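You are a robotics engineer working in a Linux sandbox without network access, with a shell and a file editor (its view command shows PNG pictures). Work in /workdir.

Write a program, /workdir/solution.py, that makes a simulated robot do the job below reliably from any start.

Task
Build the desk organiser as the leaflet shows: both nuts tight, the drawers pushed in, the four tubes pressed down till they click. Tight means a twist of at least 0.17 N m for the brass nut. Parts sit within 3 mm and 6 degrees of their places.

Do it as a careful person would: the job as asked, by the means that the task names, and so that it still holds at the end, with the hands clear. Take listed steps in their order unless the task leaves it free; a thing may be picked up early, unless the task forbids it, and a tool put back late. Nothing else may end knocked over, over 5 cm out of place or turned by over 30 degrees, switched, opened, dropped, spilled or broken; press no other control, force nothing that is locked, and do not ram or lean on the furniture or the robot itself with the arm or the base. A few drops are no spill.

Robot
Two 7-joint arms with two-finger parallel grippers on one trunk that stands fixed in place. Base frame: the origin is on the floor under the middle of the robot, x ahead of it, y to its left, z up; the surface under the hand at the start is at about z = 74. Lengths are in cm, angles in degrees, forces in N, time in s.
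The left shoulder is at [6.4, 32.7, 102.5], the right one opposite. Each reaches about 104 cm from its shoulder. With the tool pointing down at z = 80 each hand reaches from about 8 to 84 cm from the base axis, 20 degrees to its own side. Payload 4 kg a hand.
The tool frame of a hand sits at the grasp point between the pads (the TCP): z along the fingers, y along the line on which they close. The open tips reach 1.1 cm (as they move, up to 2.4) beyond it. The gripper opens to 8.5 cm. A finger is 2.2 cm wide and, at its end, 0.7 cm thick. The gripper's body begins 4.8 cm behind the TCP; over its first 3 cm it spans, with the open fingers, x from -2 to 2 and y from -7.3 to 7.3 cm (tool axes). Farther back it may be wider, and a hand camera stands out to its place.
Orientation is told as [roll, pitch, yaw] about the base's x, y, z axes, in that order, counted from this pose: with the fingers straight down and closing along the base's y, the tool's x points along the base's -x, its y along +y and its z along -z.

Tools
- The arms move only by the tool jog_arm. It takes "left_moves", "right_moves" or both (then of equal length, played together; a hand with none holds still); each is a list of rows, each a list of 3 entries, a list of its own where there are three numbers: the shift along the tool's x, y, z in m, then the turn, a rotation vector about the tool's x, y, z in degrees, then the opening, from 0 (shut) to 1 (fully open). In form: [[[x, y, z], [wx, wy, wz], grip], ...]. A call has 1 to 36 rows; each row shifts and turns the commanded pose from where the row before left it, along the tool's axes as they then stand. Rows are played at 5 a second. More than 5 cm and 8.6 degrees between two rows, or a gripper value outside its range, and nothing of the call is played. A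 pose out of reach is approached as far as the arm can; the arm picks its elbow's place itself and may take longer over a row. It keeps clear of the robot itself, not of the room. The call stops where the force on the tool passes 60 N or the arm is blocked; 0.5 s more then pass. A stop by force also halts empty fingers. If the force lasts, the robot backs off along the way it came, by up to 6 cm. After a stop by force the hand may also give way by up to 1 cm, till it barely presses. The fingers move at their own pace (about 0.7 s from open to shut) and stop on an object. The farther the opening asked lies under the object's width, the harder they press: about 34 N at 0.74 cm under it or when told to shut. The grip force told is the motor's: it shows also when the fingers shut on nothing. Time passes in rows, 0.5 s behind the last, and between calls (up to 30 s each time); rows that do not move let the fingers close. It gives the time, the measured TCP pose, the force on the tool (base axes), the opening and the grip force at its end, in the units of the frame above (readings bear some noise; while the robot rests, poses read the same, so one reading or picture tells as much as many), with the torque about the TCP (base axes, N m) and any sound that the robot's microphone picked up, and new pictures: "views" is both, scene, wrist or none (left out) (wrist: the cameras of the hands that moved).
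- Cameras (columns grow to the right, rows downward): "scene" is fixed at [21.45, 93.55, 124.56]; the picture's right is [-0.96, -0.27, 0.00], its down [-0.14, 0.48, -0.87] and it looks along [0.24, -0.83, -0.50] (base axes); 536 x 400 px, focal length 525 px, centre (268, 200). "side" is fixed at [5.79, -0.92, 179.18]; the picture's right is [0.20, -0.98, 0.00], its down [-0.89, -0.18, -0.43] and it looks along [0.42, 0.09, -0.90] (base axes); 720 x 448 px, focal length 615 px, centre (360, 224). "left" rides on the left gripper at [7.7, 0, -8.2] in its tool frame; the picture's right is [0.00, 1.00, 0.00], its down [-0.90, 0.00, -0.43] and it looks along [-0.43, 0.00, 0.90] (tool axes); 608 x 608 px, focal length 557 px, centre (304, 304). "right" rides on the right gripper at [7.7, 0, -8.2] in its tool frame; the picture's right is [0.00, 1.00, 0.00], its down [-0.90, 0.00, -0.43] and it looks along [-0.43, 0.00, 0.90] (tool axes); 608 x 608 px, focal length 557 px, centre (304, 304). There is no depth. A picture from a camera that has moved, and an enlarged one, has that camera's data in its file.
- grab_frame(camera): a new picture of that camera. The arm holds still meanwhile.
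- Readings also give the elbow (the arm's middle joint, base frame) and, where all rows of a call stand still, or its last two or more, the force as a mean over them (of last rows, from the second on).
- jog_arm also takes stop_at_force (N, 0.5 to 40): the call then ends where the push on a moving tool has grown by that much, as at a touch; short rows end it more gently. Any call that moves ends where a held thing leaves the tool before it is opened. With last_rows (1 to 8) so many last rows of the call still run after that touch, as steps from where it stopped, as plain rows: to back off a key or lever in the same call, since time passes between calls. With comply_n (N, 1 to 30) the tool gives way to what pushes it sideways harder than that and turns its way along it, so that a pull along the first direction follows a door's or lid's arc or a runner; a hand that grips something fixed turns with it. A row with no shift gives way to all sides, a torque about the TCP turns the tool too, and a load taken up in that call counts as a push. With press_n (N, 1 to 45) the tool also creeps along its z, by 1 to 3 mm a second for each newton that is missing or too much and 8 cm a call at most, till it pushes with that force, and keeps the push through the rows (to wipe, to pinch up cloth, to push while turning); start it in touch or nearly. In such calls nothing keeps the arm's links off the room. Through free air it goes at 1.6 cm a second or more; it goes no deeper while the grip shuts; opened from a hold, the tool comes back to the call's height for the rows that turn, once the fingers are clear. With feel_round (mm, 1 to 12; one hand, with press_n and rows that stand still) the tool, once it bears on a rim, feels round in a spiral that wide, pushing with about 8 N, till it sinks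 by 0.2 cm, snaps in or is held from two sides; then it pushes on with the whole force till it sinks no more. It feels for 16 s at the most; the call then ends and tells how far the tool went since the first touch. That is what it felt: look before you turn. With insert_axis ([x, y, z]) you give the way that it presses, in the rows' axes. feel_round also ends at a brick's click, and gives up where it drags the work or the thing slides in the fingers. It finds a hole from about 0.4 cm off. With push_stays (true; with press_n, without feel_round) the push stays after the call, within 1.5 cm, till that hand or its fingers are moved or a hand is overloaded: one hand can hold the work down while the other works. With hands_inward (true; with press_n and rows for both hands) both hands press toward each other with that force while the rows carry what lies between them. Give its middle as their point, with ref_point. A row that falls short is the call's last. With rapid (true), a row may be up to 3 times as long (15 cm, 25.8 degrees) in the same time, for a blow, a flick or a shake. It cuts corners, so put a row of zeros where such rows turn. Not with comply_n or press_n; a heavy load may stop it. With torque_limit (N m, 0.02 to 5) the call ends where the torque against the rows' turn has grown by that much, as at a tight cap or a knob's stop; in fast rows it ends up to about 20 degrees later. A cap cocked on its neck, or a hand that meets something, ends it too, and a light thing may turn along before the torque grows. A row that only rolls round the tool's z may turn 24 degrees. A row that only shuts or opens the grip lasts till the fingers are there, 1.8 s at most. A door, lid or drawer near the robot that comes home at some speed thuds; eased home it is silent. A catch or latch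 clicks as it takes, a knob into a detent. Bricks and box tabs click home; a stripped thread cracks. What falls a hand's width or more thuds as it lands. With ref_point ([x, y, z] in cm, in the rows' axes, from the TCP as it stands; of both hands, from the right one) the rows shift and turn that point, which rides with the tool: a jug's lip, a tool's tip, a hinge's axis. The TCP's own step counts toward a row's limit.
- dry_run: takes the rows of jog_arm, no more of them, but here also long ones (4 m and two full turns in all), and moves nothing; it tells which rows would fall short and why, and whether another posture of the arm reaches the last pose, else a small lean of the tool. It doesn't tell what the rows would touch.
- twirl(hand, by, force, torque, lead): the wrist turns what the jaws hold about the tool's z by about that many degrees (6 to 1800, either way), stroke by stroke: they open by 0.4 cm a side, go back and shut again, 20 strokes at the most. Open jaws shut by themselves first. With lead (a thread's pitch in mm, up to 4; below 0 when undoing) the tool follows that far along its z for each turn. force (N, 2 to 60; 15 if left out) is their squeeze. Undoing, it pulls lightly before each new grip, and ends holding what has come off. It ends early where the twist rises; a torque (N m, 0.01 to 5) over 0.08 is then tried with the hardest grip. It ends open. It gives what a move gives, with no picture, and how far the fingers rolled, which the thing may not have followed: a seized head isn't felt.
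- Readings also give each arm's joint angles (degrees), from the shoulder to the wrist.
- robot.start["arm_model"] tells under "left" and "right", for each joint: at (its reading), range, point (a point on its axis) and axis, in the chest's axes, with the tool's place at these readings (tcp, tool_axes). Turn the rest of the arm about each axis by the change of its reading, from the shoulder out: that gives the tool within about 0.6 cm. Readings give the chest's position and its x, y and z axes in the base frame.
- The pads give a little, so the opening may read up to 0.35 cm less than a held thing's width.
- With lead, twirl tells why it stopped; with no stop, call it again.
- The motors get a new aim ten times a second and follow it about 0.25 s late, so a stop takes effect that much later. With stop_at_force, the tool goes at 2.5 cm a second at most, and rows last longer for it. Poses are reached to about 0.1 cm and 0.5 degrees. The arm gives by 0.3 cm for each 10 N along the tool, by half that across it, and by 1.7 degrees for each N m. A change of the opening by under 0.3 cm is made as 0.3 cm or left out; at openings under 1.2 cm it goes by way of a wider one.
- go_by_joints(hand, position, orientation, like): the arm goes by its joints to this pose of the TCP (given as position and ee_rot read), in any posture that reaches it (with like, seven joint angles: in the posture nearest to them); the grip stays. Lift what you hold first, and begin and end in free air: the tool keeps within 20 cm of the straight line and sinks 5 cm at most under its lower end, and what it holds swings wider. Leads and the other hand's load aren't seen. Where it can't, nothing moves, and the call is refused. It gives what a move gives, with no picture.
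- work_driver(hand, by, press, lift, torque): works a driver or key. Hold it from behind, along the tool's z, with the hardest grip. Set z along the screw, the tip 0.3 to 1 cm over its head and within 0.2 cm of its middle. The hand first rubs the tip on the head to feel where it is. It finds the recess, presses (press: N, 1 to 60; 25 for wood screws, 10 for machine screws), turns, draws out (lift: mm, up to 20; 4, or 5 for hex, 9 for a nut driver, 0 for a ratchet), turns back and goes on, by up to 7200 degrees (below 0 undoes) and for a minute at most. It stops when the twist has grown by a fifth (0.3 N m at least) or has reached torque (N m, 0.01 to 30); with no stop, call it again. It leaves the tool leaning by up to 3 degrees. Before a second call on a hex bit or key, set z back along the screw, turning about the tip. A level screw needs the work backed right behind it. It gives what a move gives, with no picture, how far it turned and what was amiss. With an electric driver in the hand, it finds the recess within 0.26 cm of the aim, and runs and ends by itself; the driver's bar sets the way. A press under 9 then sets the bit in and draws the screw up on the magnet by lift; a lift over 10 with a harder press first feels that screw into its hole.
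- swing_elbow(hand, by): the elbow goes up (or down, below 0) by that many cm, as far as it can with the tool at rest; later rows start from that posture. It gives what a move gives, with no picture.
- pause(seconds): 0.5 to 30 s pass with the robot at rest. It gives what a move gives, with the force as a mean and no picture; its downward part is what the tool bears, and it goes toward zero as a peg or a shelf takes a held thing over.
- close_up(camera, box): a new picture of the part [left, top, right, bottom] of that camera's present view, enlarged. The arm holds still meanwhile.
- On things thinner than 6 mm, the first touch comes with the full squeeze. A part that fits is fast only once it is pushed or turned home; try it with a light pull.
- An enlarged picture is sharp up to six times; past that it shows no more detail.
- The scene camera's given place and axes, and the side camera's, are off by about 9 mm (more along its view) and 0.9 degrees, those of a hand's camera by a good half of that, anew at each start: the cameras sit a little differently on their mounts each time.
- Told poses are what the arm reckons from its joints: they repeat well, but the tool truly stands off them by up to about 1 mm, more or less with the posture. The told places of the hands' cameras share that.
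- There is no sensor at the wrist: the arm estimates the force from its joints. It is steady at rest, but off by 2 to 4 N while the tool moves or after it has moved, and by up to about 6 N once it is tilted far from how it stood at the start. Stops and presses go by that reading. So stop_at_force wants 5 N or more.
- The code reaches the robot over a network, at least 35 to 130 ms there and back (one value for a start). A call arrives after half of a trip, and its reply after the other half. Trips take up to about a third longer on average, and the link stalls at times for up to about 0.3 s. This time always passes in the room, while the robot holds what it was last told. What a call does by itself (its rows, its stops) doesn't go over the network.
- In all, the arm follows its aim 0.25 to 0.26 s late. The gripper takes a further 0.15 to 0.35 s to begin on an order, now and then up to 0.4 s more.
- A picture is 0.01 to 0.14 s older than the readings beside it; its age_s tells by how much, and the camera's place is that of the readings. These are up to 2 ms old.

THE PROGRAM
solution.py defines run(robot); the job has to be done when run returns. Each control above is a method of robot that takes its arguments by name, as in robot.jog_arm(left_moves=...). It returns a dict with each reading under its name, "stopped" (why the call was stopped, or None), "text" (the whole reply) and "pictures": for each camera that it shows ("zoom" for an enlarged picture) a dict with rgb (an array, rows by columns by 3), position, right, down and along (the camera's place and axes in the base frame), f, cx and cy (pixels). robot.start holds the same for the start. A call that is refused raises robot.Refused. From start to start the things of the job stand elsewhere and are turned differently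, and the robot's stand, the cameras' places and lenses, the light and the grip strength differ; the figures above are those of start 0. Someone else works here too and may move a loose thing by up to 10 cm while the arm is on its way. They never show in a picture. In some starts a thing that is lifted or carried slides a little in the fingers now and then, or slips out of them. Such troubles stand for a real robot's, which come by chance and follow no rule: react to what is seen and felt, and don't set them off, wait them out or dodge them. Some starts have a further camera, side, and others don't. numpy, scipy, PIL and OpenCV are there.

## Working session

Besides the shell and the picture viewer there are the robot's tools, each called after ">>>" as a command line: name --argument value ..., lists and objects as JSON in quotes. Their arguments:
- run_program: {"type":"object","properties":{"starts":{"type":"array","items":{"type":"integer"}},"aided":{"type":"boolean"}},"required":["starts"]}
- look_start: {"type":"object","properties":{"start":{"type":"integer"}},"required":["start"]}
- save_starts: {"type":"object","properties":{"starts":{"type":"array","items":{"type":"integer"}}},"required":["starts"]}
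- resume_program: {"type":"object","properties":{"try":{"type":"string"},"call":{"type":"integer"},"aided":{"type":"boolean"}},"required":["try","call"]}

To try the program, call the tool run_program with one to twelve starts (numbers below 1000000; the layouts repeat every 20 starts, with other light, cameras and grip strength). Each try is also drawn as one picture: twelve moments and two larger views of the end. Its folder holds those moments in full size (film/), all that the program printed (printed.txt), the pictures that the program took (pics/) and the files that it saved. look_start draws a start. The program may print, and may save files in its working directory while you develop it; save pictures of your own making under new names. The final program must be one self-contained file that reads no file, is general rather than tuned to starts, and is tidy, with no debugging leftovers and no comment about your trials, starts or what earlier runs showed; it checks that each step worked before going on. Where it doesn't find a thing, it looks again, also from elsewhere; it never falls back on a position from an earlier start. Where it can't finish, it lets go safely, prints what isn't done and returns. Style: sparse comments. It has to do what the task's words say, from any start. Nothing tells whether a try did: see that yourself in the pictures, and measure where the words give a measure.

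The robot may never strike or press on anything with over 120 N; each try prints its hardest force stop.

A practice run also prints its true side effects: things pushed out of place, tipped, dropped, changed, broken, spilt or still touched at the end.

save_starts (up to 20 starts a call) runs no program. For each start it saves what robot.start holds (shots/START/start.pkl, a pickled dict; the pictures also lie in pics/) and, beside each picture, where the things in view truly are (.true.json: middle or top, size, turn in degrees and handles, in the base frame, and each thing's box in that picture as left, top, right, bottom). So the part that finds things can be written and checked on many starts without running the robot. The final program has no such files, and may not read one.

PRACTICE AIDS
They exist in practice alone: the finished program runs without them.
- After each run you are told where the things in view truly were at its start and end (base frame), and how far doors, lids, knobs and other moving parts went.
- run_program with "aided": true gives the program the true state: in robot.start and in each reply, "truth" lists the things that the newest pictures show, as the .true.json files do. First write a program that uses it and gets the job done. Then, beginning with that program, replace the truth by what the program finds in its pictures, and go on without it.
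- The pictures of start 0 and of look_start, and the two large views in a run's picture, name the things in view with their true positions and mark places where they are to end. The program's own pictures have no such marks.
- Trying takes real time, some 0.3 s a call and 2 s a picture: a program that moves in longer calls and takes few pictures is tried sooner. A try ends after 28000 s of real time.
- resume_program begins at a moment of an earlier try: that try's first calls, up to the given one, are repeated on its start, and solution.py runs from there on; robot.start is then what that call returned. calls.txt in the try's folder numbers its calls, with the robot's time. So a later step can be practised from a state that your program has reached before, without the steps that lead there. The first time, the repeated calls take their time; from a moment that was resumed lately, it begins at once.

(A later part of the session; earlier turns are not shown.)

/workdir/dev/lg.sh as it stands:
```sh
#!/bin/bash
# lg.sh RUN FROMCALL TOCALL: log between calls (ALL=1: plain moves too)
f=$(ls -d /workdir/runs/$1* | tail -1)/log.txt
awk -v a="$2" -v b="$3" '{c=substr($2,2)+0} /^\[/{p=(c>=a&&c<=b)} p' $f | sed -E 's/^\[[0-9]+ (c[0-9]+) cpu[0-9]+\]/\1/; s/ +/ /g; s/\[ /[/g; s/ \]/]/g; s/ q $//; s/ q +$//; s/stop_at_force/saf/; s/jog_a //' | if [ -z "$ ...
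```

```bash
cd /workdir; python dev/sm.py 022 -n 8 | grep -v "survey: [J ]*\['" | cut -c1-800
```

```text
# 022_start127 The organiser is built. END 1546s cpu130
   [c81] middle wall: pick(l y-0 t0 c0.00) place(l y-0 t0 c0.02) wig0.15
   [c119] deck: pick(r y-3 t0 c0.00) place(r y-0 t0 c0.00) wig0.15 wig0.25 wig0.35
   [c194] right nut: pick(r y15 t2 c4.58) J place(r y15 t2 c2.65) wig0.15 tw360 tw720 tw696 tw357T tw403T tw58T REF J tw2T
   [c322] right drawer: pick(r y75 t0 c0.34) place(r y-0 t0 c0.00) <84 SLID drawe s0.95 c0.94 n444> J
   [c381] yellow tube: pick(r y-19 t4 c1.05) PASS J <105 fit yello s0.50 c0.83 n273> place(l y-60 t28 c1.13) <109 SLID yello s0.93 c0.88 n90> SNAP
   [c463] pink tube: pick(r y-74 t15 c1.58) J PASS J place(l y-60 t28 c1.12) J J <125 base organ s0.68 c0.93 n523> <126 SLID pink s0.98 c0.88 n93> wig0.15 wig0.25 wig0.35 SNAP
   [c592] reel: pick(l y-91 t0 c0.45) <147 refit reel s0.95 c0.58 n130> <148 refit reel s0.90 c0.54 n259> place(l y-89 t0 c2.15) J J
# 022_start130 The organiser is built. END 1357s cpu125
   [c318] right drawer: pick(r y178 t15 c1.13) place(r y1 t15 c0.35) <87 SLID drawe s0.98 c0.96 n274>
   [c380] yellow tube: pick(r y-0 t1 c0.34) PASS J place(l y61 t28 c1.13) wig0.15 SNAP
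   [c480] inner cheek: pick(r y-0 t0 c3.22) place(r y1 t0 c5.90) wig0.15
# 022_start132 Not done: middle wall, deck, left nut, right END 1596s cpu224
   [c60] right wall: pick(l y2 t15 c1.18) place(l y-0 t15 c0.50) THUD !!c75 the wall slipped out of the fingers | pick(l y2 t15 c1.20) place(l y-0 t15 c0.50) wig0.15
   [c111] middle wall: pick(l y2 t0 c0.00) place(l y0 t0 c0.00) ['stopped in row 14 (left hand): the held thing left the tool; the commanded pose is now the measure !!c124 the wall slipped out of the fingers | pick(l y5 t7 c1.05) <33 refit wall s0.67 c0.95 n533> PASS J J J J J J !!c173 the right hand does not reach [42. -4. 101.] | setdown(l y5 t7 c1.06) pick(l y5 t7 c1.22) PASS J J J J J J !!c221 the right hand does not reach [45. -3. 100.] | setdown(l y5 t7 c1.54) J pick(l y4 t6 c1.67) PASS J J J J J J !!c273 the right hand does not reach [42. -4. 101.] | J pick(l y-49 t1 c3.97) J J PASS J J !!c323 the right hand does not reach [45. -3. 100.] | setdown(l y-49 t0 c3.96) J !!c356 no way to hold the middle wall was found |
   [c356] left wall: J !!c377 no way to hold the left wall was found |
# 022_start133 The organiser is built. END 1786s cpu152
   [c80] middle wall: pick(l y2 t0 c0.00) place(l y-0 t0 c0.09) wig0.15
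   [c184] right nut: pick(r y0 t0 c2.21) place(r y-0 t0 c1.69) wig0.15 tw360 tw720 tw696 tw323T tw406T tw143T tw2T
   [c291] right drawer: pick(r y174 t0 c0.94) J place(r y0 t0 c0.00) ['stopped in row 6 (right hand): the held thing left the tool; the commanded pose is now the measure !!c307 the drawer slipped out of the fingers | pick(r y-22 t1 c2.98) setdown(r y45 t0 c0.16) <87 SLID drawe s0.93 c0.96 n161> pick(l y-135 t7 c0.89) J <88 refit drawe s0.62 c0.97 n350> <89 refit drawe s0.62 c0.97 n350> !!c341 the drawer lies otherwise than it seemed | pick(l y45 t1 c0.29) J <91 refit drawe s0.79 c0.55 n354> !!c349 the drawer lies otherwise than it seemed | pick(r y-135 t0 c0.80) J J place(r y0 t0 c0.00) J J
   [c402] green tube: pick(r y-15 t0 c0.02) <106 refit green s0.06 c0.06 n151> <107 refit green s0.06 c0.06 n151> !!c414 the green is not where it was | pick(r y-44 t0 c0.13) PASS place(l y-45 t28 c1.13) SNAP
   [c470] yellow tube: pick(r y-45 t0 c0.16) J <120 refit yello s0.17 c0.15 n151> <121 refit yello s0.17 c0.15 n151> !!c479 the yellow lies otherwise than it seemed | pick(r y17 t15 c3.92) PASS J place(l y-60 t28 c1.13) SNAP
   [c620] inner cheek: pick(r y2 t0 c3.22) J J place(r y0 t0 c5.90) <153 SLID cheek s0.96 c0.94 n114>
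   [c649] outer cheek: pick(r y2 t0 c0.28) place(r y-0 t0 c1.33) wig0.15 wig0.25 wig0.35 !!c675 the cheek does not go into its place | place(r y-0 t0 c1.33) <163 SLID cheek s0.93 c0.84 n125> <166 SLID cheek s0.60 c0.96 n143>
# 022_start144 The organiser is built. END 1353s cpu155
   [c121] deck: pick(l y0 t0 c0.00) <35 refit deck s0.07 c0.48 n520> <36 refit deck s0.07 c0.48 n520> !!c125 the deck lies otherwise than it seemed | pick(l y-0 t0 c0.00) place(l y-4 t0 c0.00) ['stopped in row 5 (left hand): the held thing left the tool; the commanded pose is now the measured !!c139 the deck slipped out of the fingers | pick(l y-1 t0 c0.00) place(l y-4 t0 c0.00) <43 SLID deck s0.99 c0.97 n365> wig0.15
   [c222] right nut: pick(l y0 t0 c2.01) place(l y-4 t0 c1.69) wig0.15 tw360 tw720 tw696 tw344T tw509T tw2T tw2T
   [c329] right drawer: pick(r y116 t0 c0.65) J <89 refit drawe s0.52 c0.67 n352> <90 refit drawe s0.52 c0.67 n352> !!c337 the drawer lies otherwise than it seemed | pick(r y28 t9 c0.65) !!c343 the drawer lies otherwise than it seemed | pick(r y-63 t9 c0.35) <97 refit drawe s0.52 c0.80 n375> <98 refit drawe s0.52 c0.80 n375> !!c349 the drawer lies otherwise than it seemed | pick(r y117 t12 c0.81) place(r y-4 t0 c0.04)
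   [c394] green tube: pick(r y-60 t0 c0.23) place(r y-49 t0 c0.86) <116 SLID green s0.93 c0.90 n123> <119 SLID green s0.88 c0.88 n94> wig0.15 wig0.25 SNAP
   [c522] divider: pick(l y1 t1 c0.00) place(l y-4 t0 c1.00) off[0.12 -0.03 -0.21] [-0.19 0.3 0.08]
# 022_start146 Not done: middle wall, left wall, deck, left END 627s cpu72
   [c82] middle wall: pick(l y0 t0 c0.00) place(l y-7 t0 c0.09) ['stopped in row 13 (left hand): the held thing left the tool; the commanded pose is now the measure !!c93 the wall slipped out of the fingers | pick(l y0 t0 c0.00) J place(l y-7 t0 c0.09) <32 SLID wall s0.96 c0.94 n249> wig0.15 wig0.25 wig0.35 !!c136 the wall does not go into its place | place(l y-7 t0 c0.09) wig0.15 wig0.25 wig0.35 !!c161 the wall does not go into its place | place(l y-7 t0 c0.09) wig0.15 wig0.25 wig0.35 !!c185 the wall does not go into its place | place(l y-7 t0 c0.09) wig0.15 wig0.25 wig0.35 !!c206 the wall does not go into its place | setdown(l y0 t0 c0.00) pick(l y-0 t1 c0.00) place(l y-7 t0 c0.09) wig0.15 wig0.25 wig0.35 !!c245 the wall does not go into its place | place(l y-7 t0 c0.09) wig0.15 wig0.25 
# 022_start157 Not done: right nut, left drawer, right draw END 875s cpu170
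   [c103] left wall: pick(l y-5 t15 c0.27) place(l y0 t15 c0.50) <31 SLID wall s0.81 c0.88 n161>
   [c124] deck: pick(r y0 t0 c0.00) place(r y0 t0 c0.00) wig0.15
   [c149] left nut: pick(r y0 t0 c2.83) J <43 refit nut s0.18 c0.06 n151> <44 refit nut s0.18 c0.06 n151> !!c155 the nut lies otherwise than it seemed | pick(r y0 t1 c1.80) <46 refit nut s0.12 c0.06 n151> <47 refit nut s0.12 c0.06 n151> !!c161 the nut lies otherwise than it seemed | pick(r y15 t2 c2.39) place(r y15 t0 c1.79) tw360 tw720 tw696
   [c197] right nut: pick(l y-30 t8 c5.02) REF J <60 refit nut s0.62 c0.89 n151> <61 refit nut s0.62 c0.89 n151> !!c214 the nut lies otherwise than it seemed | !!c224 no way to hold the right nut was found |
   [c224] right nut: pick(l y-30 t4 c7.78) <65 refit nut s0.61 c0.92 n152> <66 refit nut s0.61 c0.92 n152> !!c234 the nut lies otherwise than it seemed | pick(l y-15 t4 c2.67) <70 refit nut s0.66 c0.95 n151> <71 refit nut s0.66 c0.95 n151> !!c248 the nut lies otherwise than it seemed | pick(l y30 t5 c4.98) <74 refit nut s0.69 c0.93 n152> <75 refit nut s0.69 c0.93 n152> !!c262 the nut lies otherwise than it seemed | pick(l y0 t5 c5.25) <79 refit nut s0.66 c0.93 n152> <80 refit nut s0.66 c0.93 n152> !!c276 the nut lies otherwise than it seemed |
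# 022_start158 The organiser is built. END 1353s cpu128
   [c124] deck: pick(r y0 t0 c0.00) <36 refit deck s0.08 c0.57 n528> <37 refit deck s0.08 c0.57 n528> !!c131 the deck lies otherwise than it seemed | pick(r y-0 t0 c0.00) place(r y-0 t0 c0.29) J
   [c200] right nut: pick(l y0 t0 c1.22) setdown(l y-0 t0 c1.73) pick(r y-0 t0 c1.32) J place(r y-0 t0 c1.69) wig0.15 tw360 tw720 tw696 tw349T tw428T tw17T tw2T
   [c547] reel: pick(r y87 t12 c0.77) place(r y90 t12 c1.95) <153 base organ s0.68 c0.96 n303>
```

```bash
cd /workdir && W=220 dev/lg.sh 022_start146 84 140 | head -70
```

```text
c85 FIT 24 refit wall [17] [51.53 23.46 75.36] y0.1 t0.0 q0.93 s0.95 c0.89 n233 d[0.01 0.04 -0.03 -0.1 0.07 0.01]
c87 FIT 25 refit wall [17, 18] [51.55 23.46 75.36] y0.1 t0.0 q0.90 s0.94 c0.87 n465 d[0.02 0. 0. -0.01 -0.01 0.02]
c89 ! l 6 {'saf': 8} [51.55 23.48 79.39] [0. -0.2 0.] F [0. 0.3 0.2] w 2.39 0.1
c91 PLACE left tool [52.24 -8.61 79.36] yaw -7 tilt 0 pt [0. 0. 2.4] w 0.6 cost 0.09
c93 ! l 13 [52.42 -6.59 82.68] [-0.1 -0.4 -6.8] F [-0.5 0.4 0.3] w 0.0 22.8 q [22 59 -43 65 39 69 123] ['stopped in row 13 (left hand): the held thing left the tool; the commanded pose is now the measured one']
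c93 PRINT middle wall: the wall slipped out of the fingers
c94 ! pause l 0 {'seconds': 0.5} [52.42 -6.59 82.68] [-0.1 -0.4 -6.8] F [-0.5 0.3 0.4] w 0.0 22.8 q [22 59 -43 65 39 69 123] 
c95 ! pause r 0 {'seconds': 0.5} [26.01 -55.93 105.97] [0. -0.2 45.] F [0.5 -1.4 -0.4] w 8.53 0.1 q [-42 0 8 104 0 76 -86] 
c106 FIT 26 find wall [19, 20] [50.86 -6.55 75.49] y-2.9 t87.8 q0.93 s0.94 c0.99 n440 
c106 PICK wall left tool [51.52 27.92 79.37] yaw 0 tilt 0 pt [0. 0. 2.4] w 0.6 cost 0.00
c111 go_by l 0 [40.03 25.97 108.02] [0.1 -0.2 0.] F [0.4 1.2 0.7] w 2.39 0.1 q [-37 11 -58 94 9 81 158] 
c114 FIT 27 refit wall [21] [51.53 27.94 75.36] y0.1 t0.0 q0.95 s0.97 c0.91 n233 d[0.01 0.03 -0.03 -0.01 0.06 0.04]
c116 FIT 28 refit wall [21, 22] [51.56 27.95 75.35] y0.1 t0.0 q0.87 s0.92 c0.87 n466 d[0.02 0.01 -0. 0.01 -0. 0.01]
c118 ! l 6 {'saf': 8} [51.5 27.94 79.33] [0. 0.1 0.4] F [-0.2 0.9 0.9] w 2.39 0.2
c120 PLACE left tool [52.24 -8.61 79.36] yaw -7 tilt 0 pt [0. 0. 2.4] w 0.6 cost 0.09
c123 FIT 29 held wall [23] [52.5 -6.62 78.61] y-6.7 t0.9 q0.75 s0.91 c0.77 n138 d[0.01 -0.01 -0.01 0.07 -0.58 0.08]
c123 in tool [-0.04 -0.01 1.61] [-0.14 -0.5 0.06] [0.91, 0.96, 0.87, 0.81, 0.8]
c123 FIT 30 base organiser [23] [52.31 -8.67 74.06] y-6.7 t0.0 q0.96 s0.99 c0.93 n160 d[0.08 -0.04 -0.02 0.06 -0.01 0.06]
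c123 goal [52.29 -8.65 79.36]
c127 FIT 31 base organiser [24] [52.35 -8.64 74.03] y-6.8 t0.0 q0.85 s0.86 c0.96 n469 d[0.04 0.03 -0.03 0.01 -0.02 -0.13]
c127 FIT 32 SLID wall [24] [52.34 -8.72 77.17] y-6.4 t0.1 q0.94 s0.96 c0.94 n249 d[0.04 0.01 -0.3 0.03 0.1 0.01]
c127 in tool [-0.08 0. 1.91] [-0.16 -0.4 0.04] [0.54, 0.96, 0.65, 0.56, 0.38]
c130 ! l 8 {'saf': 14} [52.28 -8.71 81.06] [-0.3 0.3 -6.7] F [-0.3 1. 1.3] w 0.6 26.4 q ['stopped in row 6 (left hand): FORCE']
c130 WIGGLE 0.15 0.47
c132 ! l 7 {'saf': 14} [52.36 -8.71 81.05] [-0.2 0.3 -6.4] F [0.9 0.2 1.2] w 0.6 26.4 q ['stopped in row 7 (left hand): FORCE']
c132 WIGGLE 0.25 0.47
c134 ! l 7 {'saf': 14} [52.36 -8.67 81.04] [-0.4 0.2 -6.6] F [-0.5 -0.2 1.2] w 0.6 26.5 q ['stopped in row 7 (left hand): FORCE']
c134 WIGGLE 0.35 0.47
c136 ! l 7 {'saf': 14} [52.38 -8.82 81.01] [-0.5 0.2 -6.7] F [-0.1 0.2 0.8] w 0.6 27.0 q ['stopped in row 7 (left hand): FORCE']
c136 PRINT middle wall: the wall does not go into its place
c137 ! pause l 0 {'seconds': 0.5} [52.26 -8.71 81.03] [0. 0.3 -6.7] F [0.2 0.6 1.] w 0.6 26.5 q [26 61 -38 61 35 68 125] 
c138 ! pause r 0 {'seconds': 0.5} [47.15 -25.93 93.97] [-0.1 -29.8 73.3] F [-1.3 1. 0.9] w 8.53 0.0 q [28 27 55 114 -56 69 -51] 
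c140 PLACE left tool [52.31 -8.67 79.34] yaw -7 tilt 0 pt [0. 0. 2.4] w 0.6 cost 0.09
```

View /workdir/runs/022_start146/film.png

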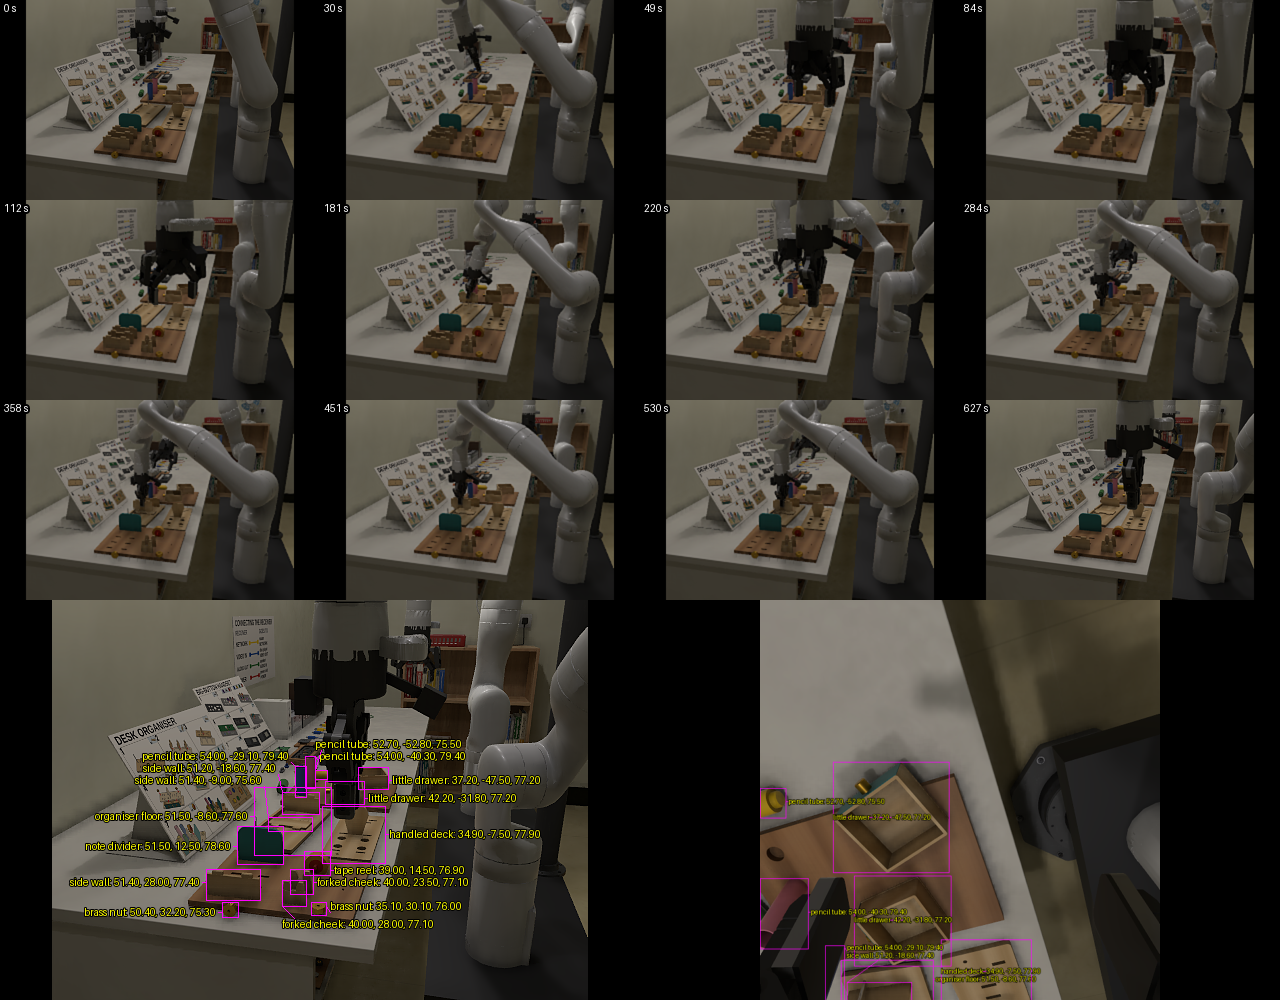

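```bash
cd /workdir && ALL=1 W=250 dev/lg.sh 022_start132 124 176 | grep -v "look" | head -70
```

```text
c124 ! l 14 [61.6 12.94 82.88] [0. -0.7 0.] F [-0.8 -0.7 2.5] w 0.0 23.2 q [2 55 -38 71 34 64 138] ['stopped in row 14 (left hand): the held thing left the tool; the commanded pose is now the measured one']
c124 PRINT middle wall: the wall slipped out of the fingers
c125 ! pause l 0 {'seconds': 0.5} [61.6 12.97 82.88] [-0.1 -0.6 -0.1] F [-0.6 -0.7 2.3] w 0.0 23.6 q [2 55 -38 71 34 64 138] 
c126 ! pause r 0 {'seconds': 0.5} [25.96 -56. 105.97] [-0.3 -0.1 80.] F [0.8 0.8 2.2] w 8.51 0.0 q [-23 -1 26 105 0 76 -51] 
c127 l 3 [61.52 12.98 89.4] [-0.1 -0.6 -0.1] F [-1.8 -0.7 0.1] w 0.0 23.3
c128 l 1 [61.53 12.97 89.39] [-0.1 -0.6 -0.1] F [-1.6 -0.6 0.3] w 8.51 0.0
c130 l 6 [60.86 13.17 94.58] [-1.1 13.2 9.5] F [-1.1 -0.2 0.8] w 8.51 0.1
c133 l 36 [60.9 13.2 94.57] [0.8 13.5 -73.4] F [-1.4 -0.7 1.7] w 8.51 0.1 q [38 51 32 52 -12 89 -120] 
c134 l 5 [60.86 13.13 94.58] [0.9 13.4 -49.6] F [-1.3 -0.6 2.1] w 8.51 0.1
c135 FIT 30 find wall [24, 25] [61.25 12.78 76.27] y-175.1 t90.8 q0.85 s0.86 c0.99 n501 
c137 l 36 [60.94 14.63 94.6] [0. 14.9 33.5] F [-1.4 -0.2 3.] w 8.51 0.0 q [0 54 -38 49 17 92 120] 
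c138 l 5 [60.96 14.71 94.62] [0.1 15.3 10.2] F [-2.9 0.8 2.7] w 8.51 0.1
c141 l 36 [60.91 14.7 94.54] [0.3 15.1 -73.5] F [-0.4 -1.5 1.7] w 8.51 0.0 q [37 51 33 52 -12 90 -119] 
c142 l 5 [60.91 14.76 94.57] [0.2 15. -49.8] F [-0.3 -1.8 0.5] w 8.51 0.0
c143 FIT 31 find wall [26, 27] [60.9 16.94 76.2] y4.9 t89.7 q0.84 s0.85 c0.99 n511 
c143 PICK wall left tool [60.86 14.84 78.13] yaw 5 tilt 7 pt [0. 0. 2.1] w 4.2 cost 1.05
c144 l 1 [60.91 14.75 94.58] [0.2 15. -49.9] F [-0.2 -1.7 0.5] w 5.63 0.1
c146 l 36 [60.18 14.74 86.76] [-0.4 -4.2 36.1] F [-1.2 -0.1 2.2] w 5.63 0.0 q [4 47 -32 77 30 62 103] 
c147 l 6 [60.1 14.73 84.52] [-0.3 -6.3 4.7] F [-0.7 -0.4 1.7] w 5.63 0.1
c148 FIT 32 refit wall [28] [61.27 12.78 76.24] y5.0 t90.4 q0.85 s0.86 c0.95 n264 d[0.01 -0.01 0.03 -0.14 -0.06 -0.53]
c149 l 2 [60.47 14.73 81.03] [-0.3 -7. 4.7] F [-0.2 -1. 2.3] w 5.63 0.2
c150 FIT 33 refit wall [28, 29] [61.21 12.75 76.36] y4.9 t90.6 q0.67 s0.67 c0.95 n533 d[-0.05 -0.13 -0.03 -0.22 0.12 0.79]
c150 FIT 34 refit wall [29] [61.28 12.73 76.25] y5.0 t90.5 q0.89 s0.91 c0.94 n270 d[0.01 -0.01 -0.06 -0.13 0. -0.]
c151 l 1 [60.52 14.72 80.68] [-0.3 -7. 4.7] F [-0.3 -1. 2.3] w 5.63 0.0
c152 ! l 6 {'saf': 8} [60.82 14.74 78.09] [-0.3 -7. 4.7] F [-0.2 -1. 1.7] w 5.63 0.1
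c153 l 1 [60.91 14.76 78.13] [-0.5 -7.1 5.1] F [-1. -2.1 1.7] w 4.19 28.9
c154 l 3 [60.93 14.8 79.66] [-0.6 -7.2 5.1] F [-1.2 -1.5 -0.5] w 4.19 28.3
c154 PASS left tool [45.04 7.36 92.36] yaw 14 tilt 45 pt [0. 0. 2.1] w 4.2 cost 0.00 -> right tool [42.14 3.76 93.24] yaw 0 tilt 45 pt [3.2 0. 2.4] w 0.6 cost 0.00
c156 l 11 [45.02 7.28 92.39] [-43.3 14. 14.4] F [-1.6 0.2 2.4] w 4.19 28.7 q [-37 52 -70 113 9 28 137] 
c157 FIT 35 held wall [30] [45.69 4.52 92.44] y14.3 t131.7 q0.93 s0.95 c0.92 n178 d[-0. 0.01 0. 0.01 0.12 -0.01]
c157 in tool [0.04 0. 1.92] [-0.01 0.13 0.1] [0.95, 0.95, 0.95, 0.95, 0.76]
c158 r 1 [25.96 -56. 105.97] [-0.3 -0.1 80.] F [2.4 -0.1 2.] w 2.36 0.2
c159 r 13 [40.01 -25.88 108.02] [-0.3 -0.1 80.] F [0.8 -1.7 1.7] w 2.36 0.1 q [5 5 -7 95 1 80 -112] 
c160 go_by r 0 [40.05 -17.53 108.] [44.8 0.1 -0.1] F [3.5 1.3 0.3] w 2.36 0.0 q [24 10 41 109 131 -84 32] 
c161 dry right right hand would fall short: row 12, 13, 14, 15, 16 (row 12: the arm would meet the other arm; short by 1.2 cm and 3.0 degrees; no clear posture reach
c162 dry right right hand would fall short: row 12, 13, 14, 15, 16 (row 12: the arm would meet the other arm; short by 1.2 cm and 3.0 degrees; no clear posture reach
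c163 go_by r 0 [40.03 -17.57 108.02] [44.8 0.1 -0.1] F [4.3 2.1 -1.7] w 2.36 0.0 q [-68 34 -87 106 -11 59 170] 
c164 dry right right hand would fall short: row 12, 13, 14, 15, 16 (row 12: the arm would meet the other arm; short by 1.2 cm and 3.0 degrees; no clear posture reach
c165 go_by r 0 [40.02 -17.55 107.99] [44.8 0. -0.2] F [1.7 1.6 -0.1] w 2.36 0.0 q [-66 46 -99 106 -173 -58 -29] 
c166 dry right right hand would fall short: row 12, 13, 14, 15, 16 (row 12: the arm would meet the other arm; short by 1.2 cm and 3.0 degrees; no clear posture reach
c167 go_by r 0 [40.05 -17.54 108.02] [45. 0. -0.1] F [3.3 1.9 -0.7] w 2.36 0.0 q [23 10 40 109 131 -84 32] 
c168 dry right right hand would fall short: row 12, 13 (row 12: the arm would meet the other arm; short by 1.3 cm and 3.0 degrees; no clear posture reaches the last 
c169 dry right right hand would fall short: row 12, 13 (row 12: the arm would meet the other arm; short by 1.3 cm and 3.0 degrees; no clear posture reaches the last 
c170 go_by r 0 [40. -17.53 107.98] [44.8 -0.1 0.1] F [3.3 0.6 1.2] w 2.36 0.0 q [-66 46 -100 106 -172 -58 -30] 
c171 dry right right hand would fall short: row 12, 13 (row 12: the arm would meet the other arm; short by 1.2 cm and 3.0 degrees; no clear posture reaches the last 
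c172 go_by r 0 [40.05 -17.58 108.02] [45. 0. -0.2] F [3.8 1.1 0.7] w 2.36 0.1 q [-68 34 -87 106 -11 59 170] 
c173 dry right right hand would fall short: row 12, 13 (row 12: the arm would meet the other arm; short by 1.3 cm and 3.0 degrees; no clear posture reaches the last 
c173 PRINT middle wall: the right hand does not reach [42. -4. 101.]
c174 ! pause l 0 {'seconds': 0.5} [45.03 7.27 92.38] [-43.3 14. 14.4] F [-1.1 1.7 2.5] w 4.19 28.9 q [-37 52 -70 113 9 28 137] 
c175 ! pause r 0 {'seconds': 0.5} [40.04 -17.56 108.02] [44.9 0. -0.2] F [3.8 1.1 0.7] w 2.36 0.0 q [-68 34 -87 106 -11 59 170] 
c176 l 1 [45.02 7.29 95.42] [-43.3 14. 14.4] F [-1.5 1.1 0.9] w 4.19 28.3
c176 SETDOWN left tool [60.86 14.82 78.14] yaw 5 tilt 7 pt [0. 0. 2.1] w 4.2 cost 1.06
```

```bash
cd /workdir && W=170 dev/lg.sh 022_start157 197 265 | grep -E "FIT|PICK|PRINT|JOB" | head -50; grep -B3 -E "left the tool|THUD|thud" runs/0{18,19,20,21,22}*/log.txt | grep -E "left the tool|thud" | sed -E 's/ +/ /g' | sed -E 's/runs.([0-9]+_start[0-9]+).log.txt.\[([0-9]+) (c[0-9]+) [^]]*\] ! jog_a (. [0-9]+) +(\{[^}]*\})? *(\[[^]]*\]).*(row [0-9]+|thud).*/\1 t\2 \3 \4 \6 \7/' | cut -c1-150
```

```text
c197 === JOB right nut
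c207 FIT 59 find nut [38, 39] [43.64 39.09 73.85] y-0.0 t8.0 q0.74 s0.75 c0.94 n264 
c207 PICK nut left tool [43.31 39.3 76.65] yaw -30 tilt 8 pt [0. 0. 0.9] w 2.45 cost 5.02
c214 FIT 60 refit nut [40] [43.65 39.1 73.55] y-30.3 t7.7 q0.60 s0.62 c0.89 n151 d[-0.04 0.02 -0.3 -0.05 0.34 0.01]
c214 FIT 61 refit nut [40] [43.65 39.1 73.55] y-30.3 t7.7 q0.60 s0.62 c0.89 n151 d[-0.04 0.02 -0.3 -0.05 0.34 0.01]
c214 FIT 62 find nut [40] [43.52 39.19 75.46] y-0.0 t178.0 q0.81 s0.84 c0.93 n147 
c214 PRINT right nut: the nut lies otherwise than it seemed
c224 FIT 63 find nut [41, 42] [43.46 39.2 75.33] y-0.0 t173.8 q0.72 s0.74 c0.93 n235 
c224 PRINT right nut: no way to hold the right nut was found
c224 === JOB right nut
c230 FIT 64 find nut [43, 44] [43.62 39.09 73.63] y-0.0 t7.2 q0.74 s0.75 c0.95 n265 
c230 PICK nut left tool [43.45 39.26 76.44] yaw -30 tilt 4 pt [0. 0. 0.9] w 2.45 cost 7.78
c234 FIT 65 refit nut [45] [43.37 39.27 73.98] y-30.2 t0.0 q0.59 s0.61 c0.92 n152 d[-0.27 0.02 0.39 1.22 7.14 0.]
c234 FIT 66 refit nut [45] [43.37 39.27 73.98] y-30.2 t0.0 q0.59 s0.61 c0.92 n152 d[-0.27 0.02 0.39 1.22 7.14 0.]
c234 FIT 67 TWIN nut [45] [43.41 39.25 75.69] y149.8 t179.9 q0.75 s0.77 c0.91 n139 d[0.05 -0. 1.71 -0. -179.86 0.09]
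c234 FIT 68 find nut [45] [43.54 39.19 75.4] y0.0 t178.4 q0.82 s0.84 c0.92 n137 
c234 PRINT right nut: the nut lies otherwise than it seemed
c244 FIT 69 find nut [46, 47] [43.58 39.17 73.94] y0.0 t4.4 q0.76 s0.77 c0.95 n271 
c244 PICK nut left tool [43.39 39.2 76.48] yaw -15 tilt 4 pt [0. 0. 0.9] w 2.45 cost 2.67
c248 FIT 70 refit nut [48] [43.56 39.19 73.62] y-15.0 t1.9 q0.64 s0.66 c0.95 n151 d[-0.05 0.02 -0.32 -0.13 2.48 -0.]
c248 FIT 71 refit nut [48] [43.56 39.19 73.62] y-15.0 t1.9 q0.64 s0.66 c0.95 n151 d[-0.05 0.02 -0.32 -0.13 2.48 -0.]
c248 FIT 72 TWIN nut [48] [43.52 39.2 75.39] y165.0 t178.3 q0.79 s0.81 c0.93 n137 d[0.02 0. 1.77 0. -179.79 0.19]
c248 PRINT right nut: the nut lies otherwise than it seemed
c258 FIT 73 find nut [49, 50] [43.61 39.2 73.82] y0.0 t5.0 q0.75 s0.76 c0.95 n271 
c258 PICK nut left tool [43.37 39.15 76.63] yaw 30 tilt 5 pt [0. 0. 0.9] w 2.45 cost 4.98
c262 FIT 74 refit nut [51] [43.59 39.21 73.61] y30.1 t2.5 q0.67 s0.69 c0.93 n152 d[-0.03 0.02 -0.21 0.75 2.4 -0.]
c262 FIT 75 refit nut [51] [43.59 39.21 73.61] y30.1 t2.5 q0.67 s0.69 c0.93 n152 d[-0.03 0.02 -0.21 0.75 2.4 -0.]
c262 FIT 76 TWIN nut [51] [43.53 39.2 75.39] y-149.9 t177.8 q0.71 s0.73 c0.92 n139 d[0.02 -0. 1.78 -0. -179.73 -0.14]
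c262 FIT 77 find nut [51] [43.53 39.21 75.44] y0.0 t178.1 q0.79 s0.81 c0.93 n143 
c262 PRINT right nut: the nut lies otherwise than it seemed
020_start118 t956 c306 r 21 [ 55.31 -14.88 93.65] row 8
020_start129 t357 c175 r 10 [37.88 23.06 87.44] row 5
020_start131 t273 c134 l 9 [41.82 1.54 91.98] row 6
021_start122 t901 c281 r 15 [ 53.05 -12.53 93.53] row 5
021_start122 t1016 c348 r 25 [ 52.68 -16.14 86.54] row 17
022_start132 t186 c75 l 15 [62.05 16.77 89.56] row 8
022_start132 t269 c124 l 14 [61.6 12.94 82.88] row 14
runs/022_start132/log.txt:[662 c264 cpu95] ! go_by r 0 [ 49.19 -20.19 105.55] [ 23.5 -36. 24.4] F [-0.4 1.1 0.7] w 2.36 0.1 q [ -66 45 -98 110 -152 -4
022_start133 t981 c307 r 29 [ 37.98 -37.4 90.51] row 6
022_start144 t279 c139 l 10 [45.73 12.06 91.53] row 5
022_start146 t204 c93 l 13 [52.42 -6.59 82.68] row 13
```

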